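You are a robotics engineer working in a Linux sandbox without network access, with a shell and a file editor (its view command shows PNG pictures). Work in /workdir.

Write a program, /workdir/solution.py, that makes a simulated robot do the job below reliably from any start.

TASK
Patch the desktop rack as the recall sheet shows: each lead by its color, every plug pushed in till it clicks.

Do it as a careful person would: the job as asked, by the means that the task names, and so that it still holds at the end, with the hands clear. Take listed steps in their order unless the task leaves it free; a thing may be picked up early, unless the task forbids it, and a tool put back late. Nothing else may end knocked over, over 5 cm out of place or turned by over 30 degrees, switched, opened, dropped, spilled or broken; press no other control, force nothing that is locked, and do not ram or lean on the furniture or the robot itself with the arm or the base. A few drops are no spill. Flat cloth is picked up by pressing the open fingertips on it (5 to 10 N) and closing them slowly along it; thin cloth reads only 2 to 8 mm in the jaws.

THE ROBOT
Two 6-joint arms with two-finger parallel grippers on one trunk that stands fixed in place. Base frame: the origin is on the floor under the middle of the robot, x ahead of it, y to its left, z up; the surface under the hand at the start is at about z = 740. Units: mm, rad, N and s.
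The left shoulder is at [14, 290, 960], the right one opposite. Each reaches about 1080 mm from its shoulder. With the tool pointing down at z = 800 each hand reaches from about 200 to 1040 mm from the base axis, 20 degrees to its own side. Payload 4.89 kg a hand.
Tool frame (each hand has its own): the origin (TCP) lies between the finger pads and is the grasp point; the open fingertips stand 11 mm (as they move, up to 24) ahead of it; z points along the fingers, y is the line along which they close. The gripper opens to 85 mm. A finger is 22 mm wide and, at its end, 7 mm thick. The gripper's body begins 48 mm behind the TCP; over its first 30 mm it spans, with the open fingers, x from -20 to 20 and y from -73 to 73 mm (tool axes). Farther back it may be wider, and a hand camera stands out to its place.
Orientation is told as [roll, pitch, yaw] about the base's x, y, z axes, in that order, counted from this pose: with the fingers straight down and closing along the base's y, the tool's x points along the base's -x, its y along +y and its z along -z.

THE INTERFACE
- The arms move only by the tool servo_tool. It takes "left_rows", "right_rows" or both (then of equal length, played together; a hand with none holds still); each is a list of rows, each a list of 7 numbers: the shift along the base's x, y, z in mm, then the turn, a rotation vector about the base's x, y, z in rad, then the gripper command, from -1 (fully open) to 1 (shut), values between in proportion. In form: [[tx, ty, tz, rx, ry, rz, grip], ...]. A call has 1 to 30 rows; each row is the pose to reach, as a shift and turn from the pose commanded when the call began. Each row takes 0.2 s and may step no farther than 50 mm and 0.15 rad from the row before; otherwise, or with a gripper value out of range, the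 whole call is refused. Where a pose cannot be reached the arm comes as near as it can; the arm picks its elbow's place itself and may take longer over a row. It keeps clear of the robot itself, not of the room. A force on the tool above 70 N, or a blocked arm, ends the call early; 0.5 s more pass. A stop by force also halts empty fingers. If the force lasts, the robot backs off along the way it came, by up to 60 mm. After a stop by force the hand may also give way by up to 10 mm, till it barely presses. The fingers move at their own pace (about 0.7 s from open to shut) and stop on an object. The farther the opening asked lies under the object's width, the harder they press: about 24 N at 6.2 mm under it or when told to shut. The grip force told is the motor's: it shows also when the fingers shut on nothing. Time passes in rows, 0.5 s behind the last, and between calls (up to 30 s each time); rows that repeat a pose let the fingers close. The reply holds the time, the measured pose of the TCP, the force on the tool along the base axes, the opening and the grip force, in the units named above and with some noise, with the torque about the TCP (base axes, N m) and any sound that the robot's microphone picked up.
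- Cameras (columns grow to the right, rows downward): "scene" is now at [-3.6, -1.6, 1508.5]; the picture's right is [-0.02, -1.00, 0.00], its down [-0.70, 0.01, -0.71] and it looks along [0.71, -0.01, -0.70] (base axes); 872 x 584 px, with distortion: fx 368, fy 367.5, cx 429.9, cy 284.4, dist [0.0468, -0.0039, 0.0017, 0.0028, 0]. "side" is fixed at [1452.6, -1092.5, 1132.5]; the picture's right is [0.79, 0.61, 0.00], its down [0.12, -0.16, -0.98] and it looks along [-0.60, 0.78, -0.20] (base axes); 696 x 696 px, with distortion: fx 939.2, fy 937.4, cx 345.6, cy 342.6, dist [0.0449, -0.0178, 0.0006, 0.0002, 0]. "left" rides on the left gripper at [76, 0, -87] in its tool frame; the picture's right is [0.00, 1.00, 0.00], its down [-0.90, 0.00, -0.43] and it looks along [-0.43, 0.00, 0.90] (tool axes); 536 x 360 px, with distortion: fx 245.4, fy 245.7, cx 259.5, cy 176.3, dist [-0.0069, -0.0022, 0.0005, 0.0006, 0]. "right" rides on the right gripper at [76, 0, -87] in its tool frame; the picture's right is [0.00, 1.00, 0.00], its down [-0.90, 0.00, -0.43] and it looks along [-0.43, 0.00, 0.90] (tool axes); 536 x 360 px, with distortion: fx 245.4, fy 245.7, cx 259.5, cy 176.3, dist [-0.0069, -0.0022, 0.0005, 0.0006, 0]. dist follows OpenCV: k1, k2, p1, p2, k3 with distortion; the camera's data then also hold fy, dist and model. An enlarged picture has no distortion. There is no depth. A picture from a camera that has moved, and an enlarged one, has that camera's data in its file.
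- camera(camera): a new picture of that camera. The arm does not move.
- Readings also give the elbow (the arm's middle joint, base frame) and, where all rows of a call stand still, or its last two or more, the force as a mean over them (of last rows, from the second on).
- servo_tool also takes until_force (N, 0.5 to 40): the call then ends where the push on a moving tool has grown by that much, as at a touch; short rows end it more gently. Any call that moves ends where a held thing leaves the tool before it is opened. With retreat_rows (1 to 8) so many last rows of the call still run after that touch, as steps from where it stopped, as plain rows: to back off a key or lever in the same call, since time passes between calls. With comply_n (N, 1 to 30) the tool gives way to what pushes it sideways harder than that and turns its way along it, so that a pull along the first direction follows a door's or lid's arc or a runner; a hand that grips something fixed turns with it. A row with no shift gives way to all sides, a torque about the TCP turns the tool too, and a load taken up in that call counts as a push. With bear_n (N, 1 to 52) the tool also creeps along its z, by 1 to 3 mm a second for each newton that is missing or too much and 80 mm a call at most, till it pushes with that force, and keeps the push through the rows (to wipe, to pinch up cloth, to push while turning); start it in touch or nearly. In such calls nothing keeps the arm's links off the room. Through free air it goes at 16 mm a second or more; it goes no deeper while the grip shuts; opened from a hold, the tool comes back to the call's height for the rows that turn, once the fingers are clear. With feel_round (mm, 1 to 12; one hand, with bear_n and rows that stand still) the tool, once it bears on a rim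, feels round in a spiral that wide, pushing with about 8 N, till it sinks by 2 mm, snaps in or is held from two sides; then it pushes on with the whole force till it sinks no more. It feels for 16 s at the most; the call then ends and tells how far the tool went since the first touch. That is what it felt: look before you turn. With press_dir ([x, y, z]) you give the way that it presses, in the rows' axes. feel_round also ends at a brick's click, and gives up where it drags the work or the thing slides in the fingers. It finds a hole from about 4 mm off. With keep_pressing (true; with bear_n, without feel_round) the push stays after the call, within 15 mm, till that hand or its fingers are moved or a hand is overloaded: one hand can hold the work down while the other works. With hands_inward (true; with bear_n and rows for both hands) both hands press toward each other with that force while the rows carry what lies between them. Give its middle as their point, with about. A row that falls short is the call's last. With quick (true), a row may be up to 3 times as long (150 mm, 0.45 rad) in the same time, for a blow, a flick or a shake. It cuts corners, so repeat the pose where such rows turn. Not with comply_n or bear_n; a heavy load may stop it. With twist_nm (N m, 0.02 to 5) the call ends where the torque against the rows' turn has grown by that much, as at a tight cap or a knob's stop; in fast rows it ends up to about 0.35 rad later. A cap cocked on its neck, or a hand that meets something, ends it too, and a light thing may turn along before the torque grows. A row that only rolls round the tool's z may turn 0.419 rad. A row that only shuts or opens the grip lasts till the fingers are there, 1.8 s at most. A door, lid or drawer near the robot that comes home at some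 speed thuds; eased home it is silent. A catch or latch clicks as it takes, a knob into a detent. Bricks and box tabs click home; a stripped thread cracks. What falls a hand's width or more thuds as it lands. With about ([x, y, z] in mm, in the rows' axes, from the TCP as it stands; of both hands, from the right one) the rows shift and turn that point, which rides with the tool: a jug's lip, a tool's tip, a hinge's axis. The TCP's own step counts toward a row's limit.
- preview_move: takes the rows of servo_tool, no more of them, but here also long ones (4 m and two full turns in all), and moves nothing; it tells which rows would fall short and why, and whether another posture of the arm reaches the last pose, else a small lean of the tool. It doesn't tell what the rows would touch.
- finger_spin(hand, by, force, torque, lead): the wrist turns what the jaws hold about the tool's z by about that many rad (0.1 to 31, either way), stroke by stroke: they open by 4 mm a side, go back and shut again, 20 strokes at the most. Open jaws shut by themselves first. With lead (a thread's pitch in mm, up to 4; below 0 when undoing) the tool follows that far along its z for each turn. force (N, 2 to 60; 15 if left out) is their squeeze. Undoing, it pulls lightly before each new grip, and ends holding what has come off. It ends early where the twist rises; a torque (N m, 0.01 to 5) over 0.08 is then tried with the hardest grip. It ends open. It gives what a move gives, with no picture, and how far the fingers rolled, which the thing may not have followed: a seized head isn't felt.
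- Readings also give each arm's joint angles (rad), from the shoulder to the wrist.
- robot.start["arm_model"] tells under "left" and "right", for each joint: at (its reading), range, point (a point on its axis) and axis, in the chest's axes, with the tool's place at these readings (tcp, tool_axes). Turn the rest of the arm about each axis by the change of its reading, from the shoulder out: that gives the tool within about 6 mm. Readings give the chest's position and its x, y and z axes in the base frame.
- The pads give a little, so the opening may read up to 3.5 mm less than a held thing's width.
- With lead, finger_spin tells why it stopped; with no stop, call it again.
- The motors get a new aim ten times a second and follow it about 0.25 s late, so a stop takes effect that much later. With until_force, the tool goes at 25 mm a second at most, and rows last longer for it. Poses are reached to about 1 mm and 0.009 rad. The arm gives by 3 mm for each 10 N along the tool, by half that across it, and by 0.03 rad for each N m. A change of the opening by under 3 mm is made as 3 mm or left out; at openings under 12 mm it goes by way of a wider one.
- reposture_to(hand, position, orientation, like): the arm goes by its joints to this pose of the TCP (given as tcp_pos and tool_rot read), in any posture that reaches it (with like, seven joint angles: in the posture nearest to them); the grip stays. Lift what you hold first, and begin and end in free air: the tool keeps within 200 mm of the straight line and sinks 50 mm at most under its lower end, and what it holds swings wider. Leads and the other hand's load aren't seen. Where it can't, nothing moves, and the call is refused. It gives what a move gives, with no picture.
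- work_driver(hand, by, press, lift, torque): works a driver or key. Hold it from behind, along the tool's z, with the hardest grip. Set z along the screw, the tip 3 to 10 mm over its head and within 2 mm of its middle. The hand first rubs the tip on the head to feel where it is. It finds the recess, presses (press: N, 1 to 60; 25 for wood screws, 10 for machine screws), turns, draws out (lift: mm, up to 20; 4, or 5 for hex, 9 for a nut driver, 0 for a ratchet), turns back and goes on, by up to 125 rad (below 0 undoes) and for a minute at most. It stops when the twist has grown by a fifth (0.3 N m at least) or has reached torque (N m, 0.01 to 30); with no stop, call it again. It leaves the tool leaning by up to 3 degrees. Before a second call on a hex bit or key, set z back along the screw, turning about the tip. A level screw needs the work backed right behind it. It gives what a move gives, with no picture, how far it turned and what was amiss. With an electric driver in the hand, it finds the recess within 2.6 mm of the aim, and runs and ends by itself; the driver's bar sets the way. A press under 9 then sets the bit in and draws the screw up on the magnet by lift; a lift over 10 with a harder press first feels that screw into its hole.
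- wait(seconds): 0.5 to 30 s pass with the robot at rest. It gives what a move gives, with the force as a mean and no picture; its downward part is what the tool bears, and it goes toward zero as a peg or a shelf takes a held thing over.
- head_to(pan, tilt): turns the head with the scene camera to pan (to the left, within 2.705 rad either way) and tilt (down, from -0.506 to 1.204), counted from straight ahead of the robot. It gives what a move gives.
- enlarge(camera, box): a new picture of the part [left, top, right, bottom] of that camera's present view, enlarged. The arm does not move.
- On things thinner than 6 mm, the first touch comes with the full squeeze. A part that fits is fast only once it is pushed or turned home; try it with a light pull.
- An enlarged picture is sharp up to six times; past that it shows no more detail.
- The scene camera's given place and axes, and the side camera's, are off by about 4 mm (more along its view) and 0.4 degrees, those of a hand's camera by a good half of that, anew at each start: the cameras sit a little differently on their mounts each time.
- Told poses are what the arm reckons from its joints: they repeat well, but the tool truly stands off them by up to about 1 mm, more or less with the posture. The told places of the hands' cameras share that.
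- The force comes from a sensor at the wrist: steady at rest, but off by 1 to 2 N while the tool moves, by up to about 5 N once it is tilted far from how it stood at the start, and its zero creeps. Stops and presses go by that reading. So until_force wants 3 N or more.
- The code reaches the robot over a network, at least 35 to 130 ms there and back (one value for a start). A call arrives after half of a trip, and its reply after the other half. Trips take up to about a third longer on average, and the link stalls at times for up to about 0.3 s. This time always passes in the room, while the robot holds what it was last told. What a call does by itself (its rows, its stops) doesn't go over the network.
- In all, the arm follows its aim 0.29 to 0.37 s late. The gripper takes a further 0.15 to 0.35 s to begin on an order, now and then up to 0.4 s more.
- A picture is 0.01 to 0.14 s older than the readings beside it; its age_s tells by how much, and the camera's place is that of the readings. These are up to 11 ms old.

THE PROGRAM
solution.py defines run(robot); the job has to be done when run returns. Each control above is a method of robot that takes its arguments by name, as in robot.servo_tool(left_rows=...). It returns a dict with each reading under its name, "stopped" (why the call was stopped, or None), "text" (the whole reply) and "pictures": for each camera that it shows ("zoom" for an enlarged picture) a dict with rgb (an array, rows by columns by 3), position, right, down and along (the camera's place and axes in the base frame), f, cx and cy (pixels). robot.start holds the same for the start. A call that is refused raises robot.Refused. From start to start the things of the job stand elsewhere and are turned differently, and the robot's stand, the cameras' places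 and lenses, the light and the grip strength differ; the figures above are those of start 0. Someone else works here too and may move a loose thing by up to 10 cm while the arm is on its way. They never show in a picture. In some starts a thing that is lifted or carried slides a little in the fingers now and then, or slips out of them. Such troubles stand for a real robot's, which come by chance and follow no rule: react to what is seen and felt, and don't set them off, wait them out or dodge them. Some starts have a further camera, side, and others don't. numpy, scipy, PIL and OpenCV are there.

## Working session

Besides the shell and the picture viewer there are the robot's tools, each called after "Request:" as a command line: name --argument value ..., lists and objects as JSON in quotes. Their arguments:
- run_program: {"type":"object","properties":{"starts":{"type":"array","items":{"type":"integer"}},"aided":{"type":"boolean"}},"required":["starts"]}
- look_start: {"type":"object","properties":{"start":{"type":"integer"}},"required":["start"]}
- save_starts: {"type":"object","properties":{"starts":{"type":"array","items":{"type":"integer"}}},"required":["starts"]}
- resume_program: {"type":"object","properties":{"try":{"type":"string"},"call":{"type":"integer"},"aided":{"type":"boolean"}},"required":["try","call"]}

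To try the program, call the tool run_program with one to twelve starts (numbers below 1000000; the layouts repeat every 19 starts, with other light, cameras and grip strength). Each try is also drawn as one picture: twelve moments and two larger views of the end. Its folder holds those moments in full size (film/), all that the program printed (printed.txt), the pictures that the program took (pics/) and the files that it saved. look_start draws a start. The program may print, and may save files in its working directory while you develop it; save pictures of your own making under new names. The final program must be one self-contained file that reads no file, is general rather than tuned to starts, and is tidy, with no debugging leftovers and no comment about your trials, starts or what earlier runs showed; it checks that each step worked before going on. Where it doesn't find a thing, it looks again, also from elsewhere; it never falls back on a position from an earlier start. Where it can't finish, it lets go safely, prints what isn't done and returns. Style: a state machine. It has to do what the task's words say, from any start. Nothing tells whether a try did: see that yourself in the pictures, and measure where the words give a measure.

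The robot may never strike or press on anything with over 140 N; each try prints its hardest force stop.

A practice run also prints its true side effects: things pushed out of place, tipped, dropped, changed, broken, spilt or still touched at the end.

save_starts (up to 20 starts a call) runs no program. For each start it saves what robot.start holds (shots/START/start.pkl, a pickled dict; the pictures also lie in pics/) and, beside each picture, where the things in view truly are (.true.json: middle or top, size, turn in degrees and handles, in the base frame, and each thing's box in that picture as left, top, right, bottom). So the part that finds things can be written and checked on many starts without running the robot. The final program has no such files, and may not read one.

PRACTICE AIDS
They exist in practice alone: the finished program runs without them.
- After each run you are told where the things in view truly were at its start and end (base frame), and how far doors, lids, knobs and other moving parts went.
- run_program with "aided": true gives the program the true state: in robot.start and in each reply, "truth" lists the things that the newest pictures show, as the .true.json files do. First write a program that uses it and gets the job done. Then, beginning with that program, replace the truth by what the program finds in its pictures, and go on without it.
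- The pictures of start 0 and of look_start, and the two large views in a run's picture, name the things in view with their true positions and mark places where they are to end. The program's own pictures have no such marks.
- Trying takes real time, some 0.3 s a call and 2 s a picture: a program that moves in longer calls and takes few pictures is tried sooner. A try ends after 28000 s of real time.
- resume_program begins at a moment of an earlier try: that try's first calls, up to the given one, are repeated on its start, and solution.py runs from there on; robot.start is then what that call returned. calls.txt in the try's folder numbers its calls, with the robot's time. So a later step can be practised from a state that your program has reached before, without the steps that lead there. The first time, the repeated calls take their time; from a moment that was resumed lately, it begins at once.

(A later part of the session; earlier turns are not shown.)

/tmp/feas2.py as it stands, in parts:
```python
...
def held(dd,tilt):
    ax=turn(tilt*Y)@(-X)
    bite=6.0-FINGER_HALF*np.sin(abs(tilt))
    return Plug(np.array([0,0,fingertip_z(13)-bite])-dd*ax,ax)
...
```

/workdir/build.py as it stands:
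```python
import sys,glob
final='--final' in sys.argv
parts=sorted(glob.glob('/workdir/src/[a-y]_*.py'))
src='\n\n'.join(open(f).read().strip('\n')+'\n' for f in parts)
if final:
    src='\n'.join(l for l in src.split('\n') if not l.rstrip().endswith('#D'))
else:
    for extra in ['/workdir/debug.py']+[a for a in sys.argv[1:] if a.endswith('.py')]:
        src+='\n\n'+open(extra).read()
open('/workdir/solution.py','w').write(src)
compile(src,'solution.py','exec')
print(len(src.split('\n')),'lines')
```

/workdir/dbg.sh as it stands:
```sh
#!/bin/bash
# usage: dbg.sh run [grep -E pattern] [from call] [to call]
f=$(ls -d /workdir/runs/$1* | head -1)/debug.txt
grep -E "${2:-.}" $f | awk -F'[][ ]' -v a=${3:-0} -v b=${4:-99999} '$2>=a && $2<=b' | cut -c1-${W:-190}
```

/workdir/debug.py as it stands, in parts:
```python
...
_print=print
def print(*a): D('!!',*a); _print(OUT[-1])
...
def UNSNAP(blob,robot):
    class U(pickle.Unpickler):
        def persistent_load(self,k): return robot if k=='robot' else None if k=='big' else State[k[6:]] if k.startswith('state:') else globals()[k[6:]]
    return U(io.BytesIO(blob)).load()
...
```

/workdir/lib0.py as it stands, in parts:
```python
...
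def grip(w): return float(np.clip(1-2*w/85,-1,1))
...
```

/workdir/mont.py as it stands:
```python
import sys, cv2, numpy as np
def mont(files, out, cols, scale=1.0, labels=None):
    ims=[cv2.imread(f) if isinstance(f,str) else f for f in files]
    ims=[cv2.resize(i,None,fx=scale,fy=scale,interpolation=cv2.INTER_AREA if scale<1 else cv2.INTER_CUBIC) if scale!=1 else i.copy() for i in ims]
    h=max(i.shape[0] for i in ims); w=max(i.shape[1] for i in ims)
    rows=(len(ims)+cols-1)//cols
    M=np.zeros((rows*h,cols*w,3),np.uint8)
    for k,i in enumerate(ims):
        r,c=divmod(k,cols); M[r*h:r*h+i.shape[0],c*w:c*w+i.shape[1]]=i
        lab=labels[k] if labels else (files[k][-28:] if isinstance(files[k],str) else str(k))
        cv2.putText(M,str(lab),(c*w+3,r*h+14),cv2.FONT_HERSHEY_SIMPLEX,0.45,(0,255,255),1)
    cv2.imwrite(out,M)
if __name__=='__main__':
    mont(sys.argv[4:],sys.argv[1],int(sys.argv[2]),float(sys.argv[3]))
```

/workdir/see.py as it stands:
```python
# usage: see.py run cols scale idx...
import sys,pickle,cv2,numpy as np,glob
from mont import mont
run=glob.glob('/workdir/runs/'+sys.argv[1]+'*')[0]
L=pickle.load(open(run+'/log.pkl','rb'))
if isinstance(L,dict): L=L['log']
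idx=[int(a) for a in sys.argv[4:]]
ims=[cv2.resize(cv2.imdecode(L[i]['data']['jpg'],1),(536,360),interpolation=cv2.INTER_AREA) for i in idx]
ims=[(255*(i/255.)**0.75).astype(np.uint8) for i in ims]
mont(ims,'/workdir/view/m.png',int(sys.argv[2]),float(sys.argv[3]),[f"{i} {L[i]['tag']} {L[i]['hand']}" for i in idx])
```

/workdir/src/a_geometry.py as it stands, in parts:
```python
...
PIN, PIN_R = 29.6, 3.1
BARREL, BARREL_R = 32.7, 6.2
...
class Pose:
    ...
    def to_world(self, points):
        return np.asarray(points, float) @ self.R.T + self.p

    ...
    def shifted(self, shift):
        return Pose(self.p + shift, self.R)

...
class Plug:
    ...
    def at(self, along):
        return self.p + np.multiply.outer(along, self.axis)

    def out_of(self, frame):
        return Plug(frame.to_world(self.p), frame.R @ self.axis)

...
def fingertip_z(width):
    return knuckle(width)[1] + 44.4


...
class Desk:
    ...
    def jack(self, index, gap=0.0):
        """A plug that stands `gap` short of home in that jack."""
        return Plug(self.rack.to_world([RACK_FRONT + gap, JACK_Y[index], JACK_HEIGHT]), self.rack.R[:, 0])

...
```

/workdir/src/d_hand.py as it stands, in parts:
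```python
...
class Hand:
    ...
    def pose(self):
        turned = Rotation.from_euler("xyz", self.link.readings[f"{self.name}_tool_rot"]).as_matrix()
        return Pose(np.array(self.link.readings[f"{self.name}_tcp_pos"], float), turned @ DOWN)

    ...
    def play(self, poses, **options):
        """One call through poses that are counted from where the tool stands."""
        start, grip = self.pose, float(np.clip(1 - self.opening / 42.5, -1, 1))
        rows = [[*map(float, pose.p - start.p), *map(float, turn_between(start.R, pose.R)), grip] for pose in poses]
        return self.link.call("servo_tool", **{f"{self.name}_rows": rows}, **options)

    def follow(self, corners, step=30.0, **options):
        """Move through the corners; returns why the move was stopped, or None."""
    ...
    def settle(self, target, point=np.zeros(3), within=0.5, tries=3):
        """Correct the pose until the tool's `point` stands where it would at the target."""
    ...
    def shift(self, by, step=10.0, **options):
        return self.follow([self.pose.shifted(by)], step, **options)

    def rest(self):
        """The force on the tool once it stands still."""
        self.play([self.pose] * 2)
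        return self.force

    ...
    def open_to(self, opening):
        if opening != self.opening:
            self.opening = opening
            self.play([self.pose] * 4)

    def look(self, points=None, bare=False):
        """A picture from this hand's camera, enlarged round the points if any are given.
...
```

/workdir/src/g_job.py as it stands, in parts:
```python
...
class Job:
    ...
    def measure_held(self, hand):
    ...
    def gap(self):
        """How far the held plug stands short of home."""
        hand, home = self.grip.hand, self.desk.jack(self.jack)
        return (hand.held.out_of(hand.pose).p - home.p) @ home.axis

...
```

```bash
cd /workdir; cat > mkresume.py <<'EOF'
# usage: mkresume.py run call [STATE] -> writes x_resume.py
import sys,pickle,glob,base64,zlib
run=glob.glob('/workdir/runs/'+sys.argv[1]+'*')[0]
S=pickle.load(open(run+'/log.pkl','rb'))['snaps']
keys=[k for k in S if k[0]==int(sys.argv[2]) and (len(sys.argv)<4 or k[1]==sys.argv[3])]
print(keys, [k for k in S if abs(k[0]-int(sys.argv[2]))<15])
k=keys[-1]
open('/workdir/x_resume.py','w').write(f'''import base64,zlib
def _run(robot):
    job,state=UNSNAP(zlib.decompress(base64.b64decode({base64.b64encode(zlib.compress(S[k]))!r})),robot)
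    CUR['calls']={k[0]}
    job.link.readings.update(robot.start)
    RESUMED(job,state)
def RESUMED(job,state): job.run(state)
''')
EOF
python3 mkresume.py 013_start12 439; ./dbg.sh 013_start12 'snap f' | head -3; python3 see.py 013_start0 3 1.15 19 20 26 28 30 31
```

```text
[(439, 'PUSH')] [(425, 'AIM'), (428, 'STEADY'), (431, 'INSERT'), (439, 'PUSH'), (446, 'CHOOSE'), (446, 'REGRIP')]
```

View /workdir/view/m.png

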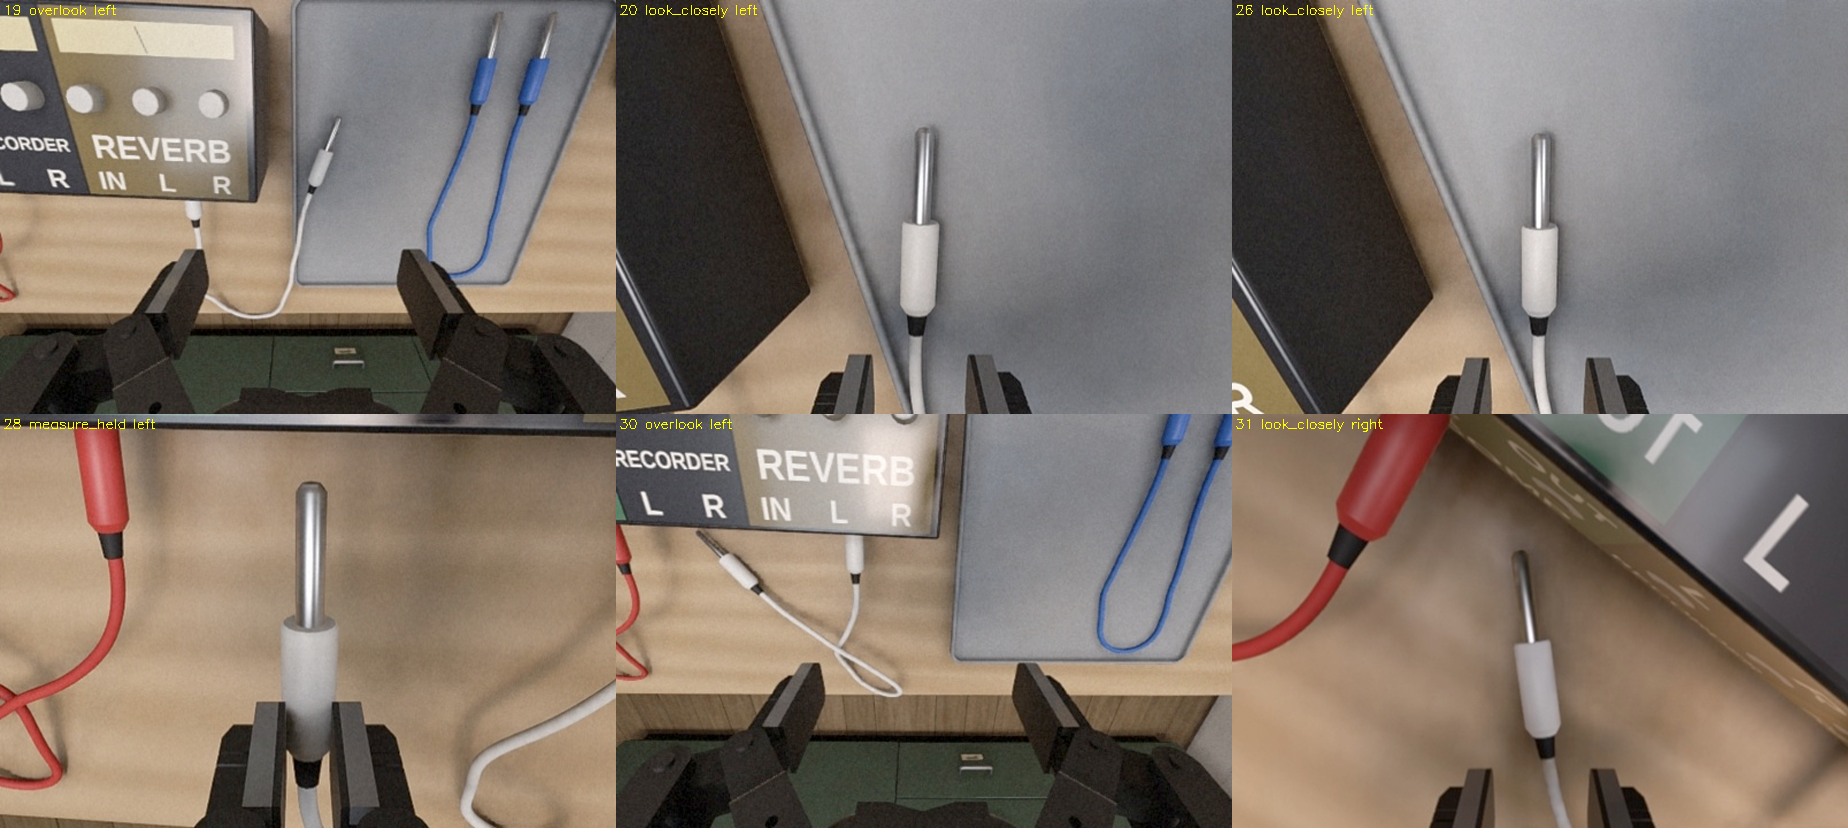

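```bash
cd /workdir; python3 mkresume.py 013_start12 77; cat > x_exp.py <<'EOF'
def RESUMED(job,state):
    hand,out=job.grip.hand,job.desk.rack.R[:,0]
    for k in range(9):
        r=hand.play([hand.pose.shifted(-d*out) for d in (1,2,3,3,3)])
        _print(k,'gap',round(job.gap(),1),'F',hand.force-job.free,'T',np.array(r['right_ft_torque'])*100,job.link.clicks,'pitch',np.degrees(r['right_tool_rot']),'z',hand.pose.p[2],'w',hand.width)
        if k in (0,3,5,8): hand.look(hand.held.out_of(hand.pose).at(np.array([-20,55])),bare=True)
EOF
python3 build.py x_resume.py x_exp.py
```

```text
[(77, 'PUSH')] [(64, 'AIM'), (68, 'STEADY'), (70, 'INSERT'), (77, 'PUSH'), (87, 'CHOOSE'), (87, 'REGRIP')]
1670 lines
```

Request:
resume_program --try "013_start12" --call 77

```text
start 12: the program ran to its end; ended at 185 s after 13 calls; force stops 0; side effects: vc rack is still touched; vc red lead a is still touched; picture: runs/014_start12/film.png
truly, at the start (base frame, mm): red lead middle [974.0, -299.0, 748.0]; red plug middle [849.0, -319.0, 751.0], turned 90.0 degrees; red plug middle [849.0, -279.0, 751.0], turned 90.0 degrees; yellow lead middle [974.0, -375.0, 748.0]; yellow plug middle [849.0, -395.0, 751.0], turned 90.0 degrees; yellow plug middle [849.0, -355.0, 751.0], turned 90.0 degrees; green lead middle [974.0, -451.0, 748.0]; green plug middle [849.0, -471.0, 751.0], turned 90.0 degrees; green plug middle [849.0, -431.0, 751.0], turned 90.0 degrees; white lead middle [974.0, 223.0, 748.0]; white plug middle [849.0, 203.0, 751.0], turned 90.0 degrees; white plug middle [849.0, 243.0, 751.0], turned 90.0 degrees; blue lead middle [973.0, 323.0, 748.0]; blue plug middle [848.0, 303.0, 751.0], turned 90.0 degrees; blue plug middle [848.0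, 343.0, 751.0], turned 90.0 degrees; recall sheet middle [675.0, -50.0, 873.0], turned 90.0 degrees
truly, at the end (base frame, mm): red lead middle [1014.0, -166.0, 767.0]; red plug middle [913.0, -103.0, 785.0], turned 90.0 degrees; red plug middle [901.0, -208.0, 784.0], turned 90.0 degrees; yellow lead middle [974.0, -375.0, 748.0]; yellow plug middle [849.0, -395.0, 751.0], turned 90.0 degrees; yellow plug middle [849.0, -355.0, 751.0], turned 90.0 degrees; green lead middle [974.0, -451.0, 748.0]; green plug middle [849.0, -471.0, 751.0], turned 90.0 degrees; green plug middle [849.0, -431.0, 751.0], turned 90.0 degrees; white lead middle [974.0, 223.0, 748.0]; white plug middle [849.0, 203.0, 751.0], turned 90.0 degrees; white plug middle [849.0, 243.0, 751.0], turned 90.0 degrees; blue lead middle [973.0, 323.0, 748.0]; blue plug middle [848.0, 303.0, 751.0], turned 90.0 degrees; blue plug middle [848.0, 343.0, 751.0], turned 90.0 degrees; desktop rack middle [840.0, -50.0, 786.0], turned 90.0 degrees
0 gap 18.3 F [ 9.   1.2 -0.4] T [10. -6. -7.] 1 pitch [ 15.4 -10.4  -2.4] z 805.7 w 12.5
1 gap 18.5 F [18.4  2.  -2.4] T [  5. -22. -10.] 1 pitch [ 15.4 -10.9  -2.5] z 805.8 w 12.5
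2 gap 16.9 F [24.5  1.9 -3.9] T [  9. -37. -12.] 1 pitch [ 15.4 -11.3  -2.6] z 806.2 w 12.5
3 gap 14.3 F [26.4  2.1 -3.3] T [  8. -31. -11.] 1 pitch [ 15.4 -11.3  -2.7] z 806.2 w 12.5
4 gap 12.0 F [26.4  2.3 -3.2] T [  4. -37. -13.] 1 pitch [ 15.4 -11.4  -2.7] z 806.1 w 12.5
5 gap 8.6 F [27.8  2.6 -2.7] T [ 11. -46. -15.] 1 pitch [ 15.5 -11.5  -2.7] z 806.7 w 12.5
6 gap 5.8 F [28.   1.5 -2.4] T [ 17. -44. -17.] 1 pitch [ 15.5 -11.6  -2.8] z 806.9 w 12.9
7 gap 1.9 F [25.2  1.8 -1.4] T [  9. -39. -18.] 1 pitch [ 15.5 -11.4  -2.8] z 807.0 w 12.9
8 gap -4.0 F [13.6  1.6 -1.8] T [  9. -19. -12.] 1 pitch [ 15.4 -10.7  -2.5] z 806.0 w 12.9
calls 90 pics 4 real s 126
```

```bash
cd /workdir; grep -ho "closed.*\|w 1[23][.][0-9] [0-9.]*" runs/009*/printed.txt | head -12; python3 - <<'EOF'
import pickle,glob
for k in range(19):
    s=pickle.load(open(f'/workdir/shots/{k}/start.pkl','rb'))
    if k==0: print([x for x in s.keys()]); print(s['text'][-600:])
EOF
cat > x_exp.py <<'EOF'
def RESUMED(job,state):
    hand,out=job.grip.hand,job.desk.rack.R[:,0]
    d=-hand.held.p@hand.held.axis+hand.held.axis[2]*fingertip_z(12)
    back=BARREL+11+3-d
    shot=lambda: hand.look(hand.held.out_of(hand.pose).at(np.array([-40,55])),bare=True)
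    hand.open_to(20); shot()
    hand.shift(back*out); _print('back',back,hand.force-job.free)
    hand.open_to(8.5); _print('w',hand.width,hand.link.readings['right_grasp_force'],hand.force-job.free); shot()
    for k in range(12):
        r=hand.play([hand.pose.shifted(-d*out) for d in (1,2,3,3,3)])
        _print(k,'gap',round(job.gap()-back+3,1),'F',hand.force-job.free,job.link.clicks,'z',hand.pose.p[2],'w',hand.width)
        if k in (2,6): shot()
        if (hand.force-job.free)[0]>28: break
    shot(); hand.shift(10*out); hand.open_to(0);  _print('w',hand.width)
EOF
python3 build.py x_resume.py x_exp.py
```

```text
['stopped', 'text', 'time', 'left_tcp_pos', 'left_tool_rot', 'left_contact_force', 'left_ft_torque', 'left_width', 'left_grasp_force', 'left_joint angles', 'left_elbow', 'right_tcp_pos', 'right_tool_rot', 'right_contact_force', 'right_ft_torque', 'right_width', 'right_grasp_force', 'right_joint angles', 'right_elbow', 'chest position', 'chest axes', 'head pan, tilt', 'pictures', 'arm_model']
 0.0, 0.0]
left_ft_torque: [0.0, 0.0, 0.0]
left_width: 85.1
left_grasp_force: 0.0
left_joint angles: [0.339, 0.194, 0.0, 1.562, 1.756, 1.571, 0.337]
left_elbow: [135.0, 385.8, 1377.0]
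right_tcp_pos: [554.5, -320.7, 1120.5]
right_tool_rot: [0.0, 0.0, 0.0]
right_contact_force: [0.0, 0.0, 0.0]
right_ft_torque: [0.0, 0.0, 0.0]
right_width: 85.1
right_grasp_force: 0.1
right_joint angles: [-0.07, -0.012, 0.0, 1.641, 1.628, 1.571, -0.07]
right_elbow: [55.0, -412.9, 1384.8]
chest position: [0.0, 0.1, 960.1]
chest axes: [[1.0, 0.0, 0.0], [0.0, 1.0, 0.0], [0.0, 0.0, 1.0]]
head pan, tilt: [-0.019, 0.782]
1678 lines
```

Request:
resume_program --try "013_start12" --call 77

```text
start 12: the program ran to its end; ended at 199 s after 22 calls; force stops 0; side effects: vc rack is still touched; vc red lead a is still touched; picture: runs/015_start12/film.png
truly, at the start (base frame, mm): red lead middle [974.0, -299.0, 748.0]; red plug middle [849.0, -319.0, 751.0], turned 90.0 degrees; red plug middle [849.0, -279.0, 751.0], turned 90.0 degrees; yellow lead middle [974.0, -375.0, 748.0]; yellow plug middle [849.0, -395.0, 751.0], turned 90.0 degrees; yellow plug middle [849.0, -355.0, 751.0], turned 90.0 degrees; green lead middle [974.0, -451.0, 748.0]; green plug middle [849.0, -471.0, 751.0], turned 90.0 degrees; green plug middle [849.0, -431.0, 751.0], turned 90.0 degrees; white lead middle [974.0, 223.0, 748.0]; white plug middle [849.0, 203.0, 751.0], turned 90.0 degrees; white plug middle [849.0, 243.0, 751.0], turned 90.0 degrees; blue lead middle [973.0, 323.0, 748.0]; blue plug middle [848.0, 303.0, 751.0], turned 90.0 degrees; blue plug middle [848.0, 343.0, 751.0], turned 90.0 degrees; recall sheet middle [675.0, -50.0, 873.0], turned 90.0 degrees
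truly, at the end (base frame, mm): red lead middle [1019.0, -169.0, 764.0]; red plug middle [924.0, -101.0, 778.0], turned 99.0 degrees; red plug middle [901.0, -207.0, 784.0], turned 90.0 degrees; yellow lead middle [974.0, -375.0, 748.0]; yellow plug middle [849.0, -395.0, 751.0], turned 90.0 degrees; yellow plug middle [849.0, -355.0, 751.0], turned 90.0 degrees; green lead middle [974.0, -451.0, 748.0]; green plug middle [849.0, -471.0, 751.0], turned 90.0 degrees; green plug middle [849.0, -431.0, 751.0], turned 90.0 degrees; white lead middle [974.0, 223.0, 748.0]; white plug middle [849.0, 203.0, 751.0], turned 90.0 degrees; white plug middle [849.0, 243.0, 751.0], turned 90.0 degrees; blue lead middle [973.0, 323.0, 748.0]; blue plug middle [848.0, 303.0, 751.0], turned 90.0 degrees; blue plug middle [848.0, 343.0, 751.0], turned 90.0 degrees; desktop rack middle [840.0, -50.0, 786.0], turned 90.0 degrees
back 17.088782626784788 [ 0.3 -0.1  0.8]
w 9.0 0.4 [ 0.9 -0.8  0.7]
0 gap 17.8 F [ 0.3 -0.7  1.6] 1 z 806.4 w 9.0
1 gap 15.1 F [ 0.4 -0.6  0.9] 1 z 806.3 w 9.0
2 gap 12.6 F [ 1.5 -2.3  1.7] 1 z 806.2 w 9.0
3 gap 10.1 F [ 1.9 -2.7  1.8] 1 z 806.1 w 9.0
4 gap 6.6 F [ 2.  -2.7  2.6] 1 z 806.1 w 9.0
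5 gap 3.7 F [ 1.6 -2.8  1.3] 1 z 806.2 w 9.4
6 gap 0.7 F [ 2.2 -3.   2. ] 1 z 806.5 w 9.4
7 gap -2.0 F [ 2.9 -2.9  2.2] 1 z 806.5 w 9.8
8 gap -4.5 F [ 3.3 -2.9  2.4] 1 z 806.8 w 9.8
9 gap -7.3 F [ 2.1 -4.4  6.5] 1 z 809.8 w 0.8
10 gap -11.9 F [-0.3 -0.8  1.8] 1 z 808.1 w 8.6
11 gap -14.4 F [0. 0. 1.] 1 z 808.0 w 8.2
w 0.0
calls 99 pics 5 real s 25
```

```bash
cd /workdir; python3 see.py 015 3 1.15 0 1 2 3 4
```

```text
(no output)
```

View /workdir/view/m.png

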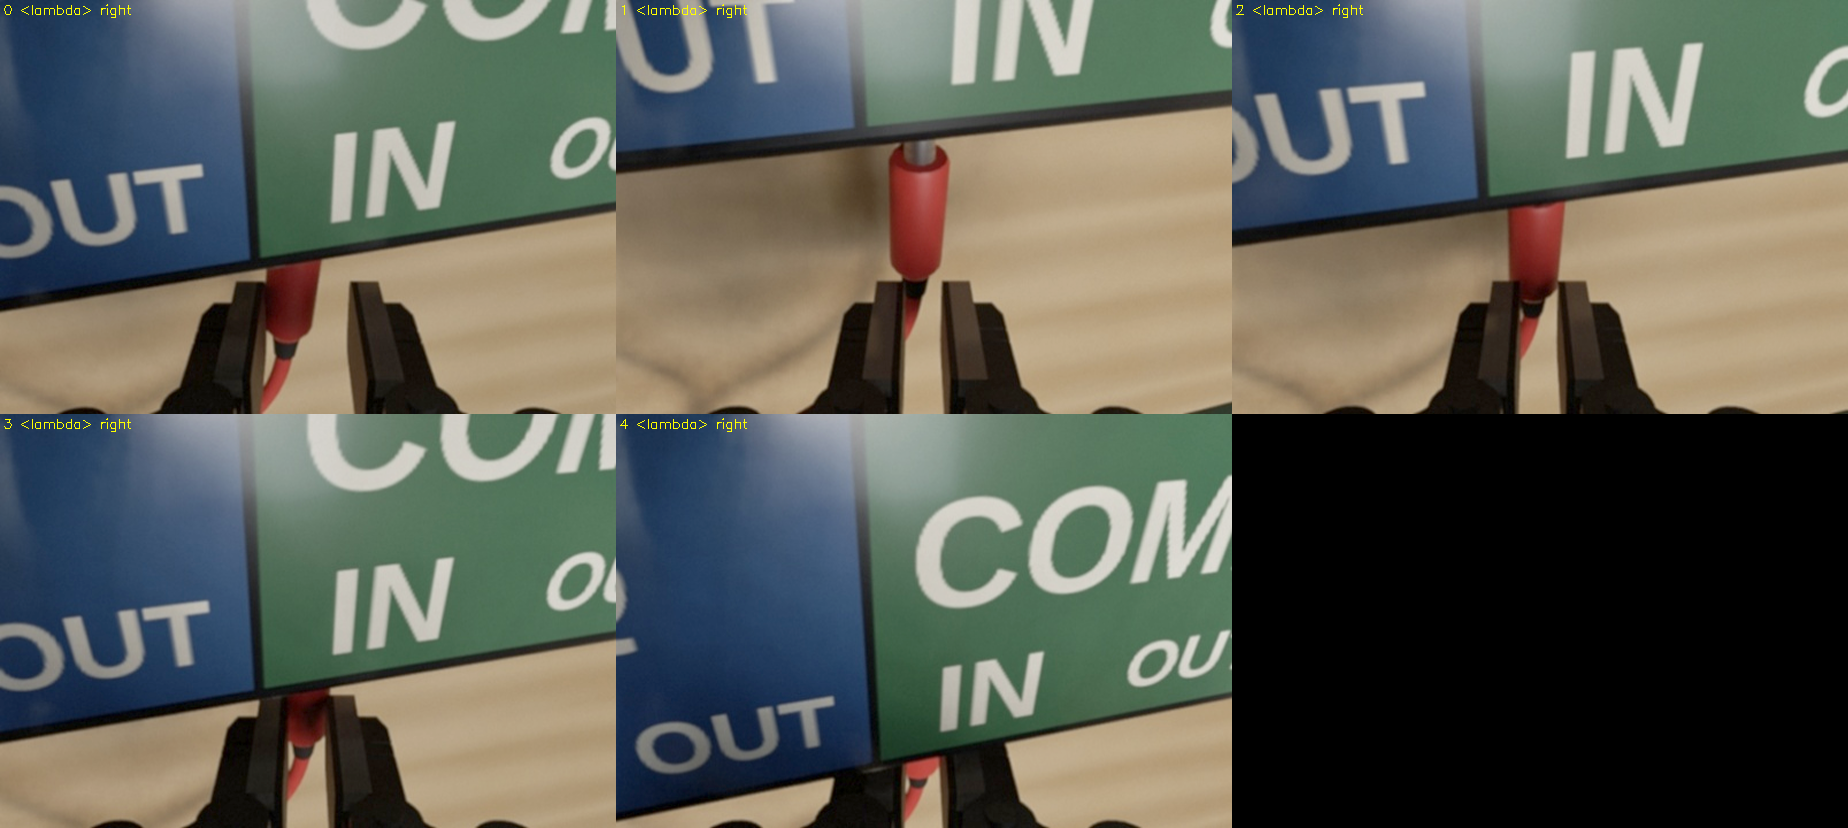

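```bash
cd /workdir; cat > x_exp.py <<'EOF'
def RESUMED(job,state):
    hand,Rk=job.grip.hand,job.desk.rack.R; out=Rk[:,0]
    tip=hand.held.at(-PIN)
    off=lambda: Rk.T@(hand.pose.to_world(tip)-job.desk.jack(job.jack).p)
    base=job.grip.pose(job.desk.jack(job.jack,PIN-6))
    for dy,dz in [(0.7,-0.9),(0,-0.9),(-0.7,-0.9),(0,0),(0.7,0),(-0.7,0),(0,-1.8),(0.7,-1.8),(-0.7,-1.8),(0,0.9),(0.7,-0.9)]:
        t=base.shifted(Rk@[0,dy,dz]); hand.follow([t],step=3.0); hand.settle(t,tip,within=0.3)
        o0=off(); f0=hand.rest()-job.free
        hand.play([hand.pose.shifted(-d*out) for d in (1.5,3,4.5,6,7.5,9,10,10,10)])
        _print((dy,dz),'from',o0,f0,'to',off(),'F',hand.force-job.free)
    hand.follow([base.shifted(14*out)],step=3.0); hand.shift(56*Z); job.measure_held(hand); _print(OUT[-1])
EOF
python3 build.py x_resume.py x_exp.py
```

```text
1675 lines
```

Request:
resume_program --try "013_start12" --call 77

```text
start 12: the program ran to its end; ended at 257 s after 67 calls; force stops 0; side effects: vc rack is still touched; vc red lead a is still touched; picture: runs/016_start12/film.png
truly, at the start (base frame, mm): red lead middle [974.0, -299.0, 748.0]; red plug middle [849.0, -319.0, 751.0], turned 90.0 degrees; red plug middle [849.0, -279.0, 751.0], turned 90.0 degrees; yellow lead middle [974.0, -375.0, 748.0]; yellow plug middle [849.0, -395.0, 751.0], turned 90.0 degrees; yellow plug middle [849.0, -355.0, 751.0], turned 90.0 degrees; green lead middle [974.0, -451.0, 748.0]; green plug middle [849.0, -471.0, 751.0], turned 90.0 degrees; green plug middle [849.0, -431.0, 751.0], turned 90.0 degrees; white lead middle [974.0, 223.0, 748.0]; white plug middle [849.0, 203.0, 751.0], turned 90.0 degrees; white plug middle [849.0, 243.0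, 751.0], turned 90.0 degrees; blue lead middle [973.0, 323.0, 748.0]; blue plug middle [848.0, 303.0, 751.0], turned 90.0 degrees; blue plug middle [848.0, 343.0, 751.0], turned 90.0 degrees; recall sheet middle [675.0, -50.0, 873.0], turned 90.0 degrees
truly, at the end (base frame, mm): red lead middle [1024.0, -164.0, 789.0]; red plug middle [938.0, -103.0, 841.0], turned 90.0 degrees; red plug middle [901.0, -207.0, 784.0], turned 90.0 degrees; yellow lead middle [974.0, -375.0, 748.0]; yellow plug middle [849.0, -395.0, 751.0], turned 90.0 degrees; yellow plug middle [849.0, -355.0, 751.0], turned 90.0 degrees; green lead middle [974.0, -451.0, 748.0]; green plug middle [849.0, -471.0, 751.0], turned 90.0 degrees; green plug middle [849.0, -431.0, 751.0], turned 90.0 degrees; white lead middle [974.0, 223.0, 748.0]; white plug middle [849.0, 203.0, 751.0], turned 90.0 degrees; white plug middle [849.0, 243.0, 751.0], turned 90.0 degrees; blue lead middle [973.0, 323.0, 748.0]; blue plug middle [848.0, 303.0, 751.0], turned 90.0 degrees; blue plug middle [848.0, 343.0, 751.0], turned 90.0 degrees; desktop rack middle [840.0, -50.0, 786.0], turned 90.0 degrees
(0.7, -0.9) from [-6.5  0.9 -0.9] [-1.  -2.3  1. ] to [-15.6   0.8  -0.9] F [ 2.9 -0.8  1.8]
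(0, -0.9) from [-5.9  0.2 -0.6] [ 0.2  2.  -1.4] to [-14.2   0.1  -0.6] F [ 6.6  3.5 -1. ]
(-0.7, -0.9) from [-6.1 -0.8 -0.8] [-2.   2.8  3.1] to [-14.2  -0.3  -1.2] F [4.7 4.1 2.4]
(0, 0) from [-5.2  0.   0.5] [-0.6 -1.4 -1.5] to [-11.5   0.1  -0.1] F [11.9  0.1 -2.7]
(0.7, 0) from [-5.9  0.7  0.5] [-0.9 -2.3  1.4] to [-14.4   0.8  -0.4] F [ 2.7 -0.9  1.2]
(-0.7, 0) from [-6.2 -0.5  0. ] [-0.5  4.3 -0.7] to [-10.7  -0.7   0. ] F [14.6  5.8 -1.4]
(0, -1.8) from [-5.4 -0.2 -2.4] [-0.8  3.5 -1. ] to [-15.3  -0.1  -1.6] F [ 3.1  2.5 -0.7]
(0.7, -1.8) from [-6.   0.6 -1.7] [ 0.4 -2.6  0.6] to [-15.1   1.1  -1.4] F [ 2.5 -1.7  1.1]
(-0.7, -1.8) from [-6.3 -0.3 -1.8] [-2.2  4.9  1.5] to [-11.7  -0.2  -1.9] F [8.5 6.  1.2]
(0, 0.9) from [-6.3 -0.3  1.4] [ 0.8 -2.2  2.2] to [-14.6   0.3  -0.2] F [ 6.5 -0.1 -1.4]
(0.7, -0.9) from [-6.1  0.7 -0.9] [ 0.2 -0.1  2.4] to [-16.    0.4  -1.2] F [ 2.7 -0.1  0.6]
[144 t257 p0] held <d 29.6 y 0.10 depth 4.1 tilt 6.6 yaw 0.5> was <d 29.6 y 0.29 depth 3.6 tilt 8.2 yaw 0.0> 0.89
calls 144 pics 1 real s 94
```

```bash
cd /workdir && wc -l src/*.py debug.py build.py x_*.py && ls runs
```

```text
  247 src/a_geometry.py
   61 src/b_picture.py
   80 src/c_fit.py
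  237 src/d_hand.py
  225 src/e_sight.py
  203 src/f_plan.py
  535 src/g_job.py
   50 debug.py
   12 build.py
   11 x_exp.py
    4 x_off.py
    7 x_resume.py
 1672 total
002_start0
003_start0
003_start12
003_start4
003_start8
004_start0
005_start0
006_start0
007_start0
008_start0
008_start4
009_start1
009_start22
009_start4
009_start5
009_start7
009_start8
010_start4
011_start0
012_start0
012_start12
013_start0
013_start12
014_start12
015_start12
016_start12
```

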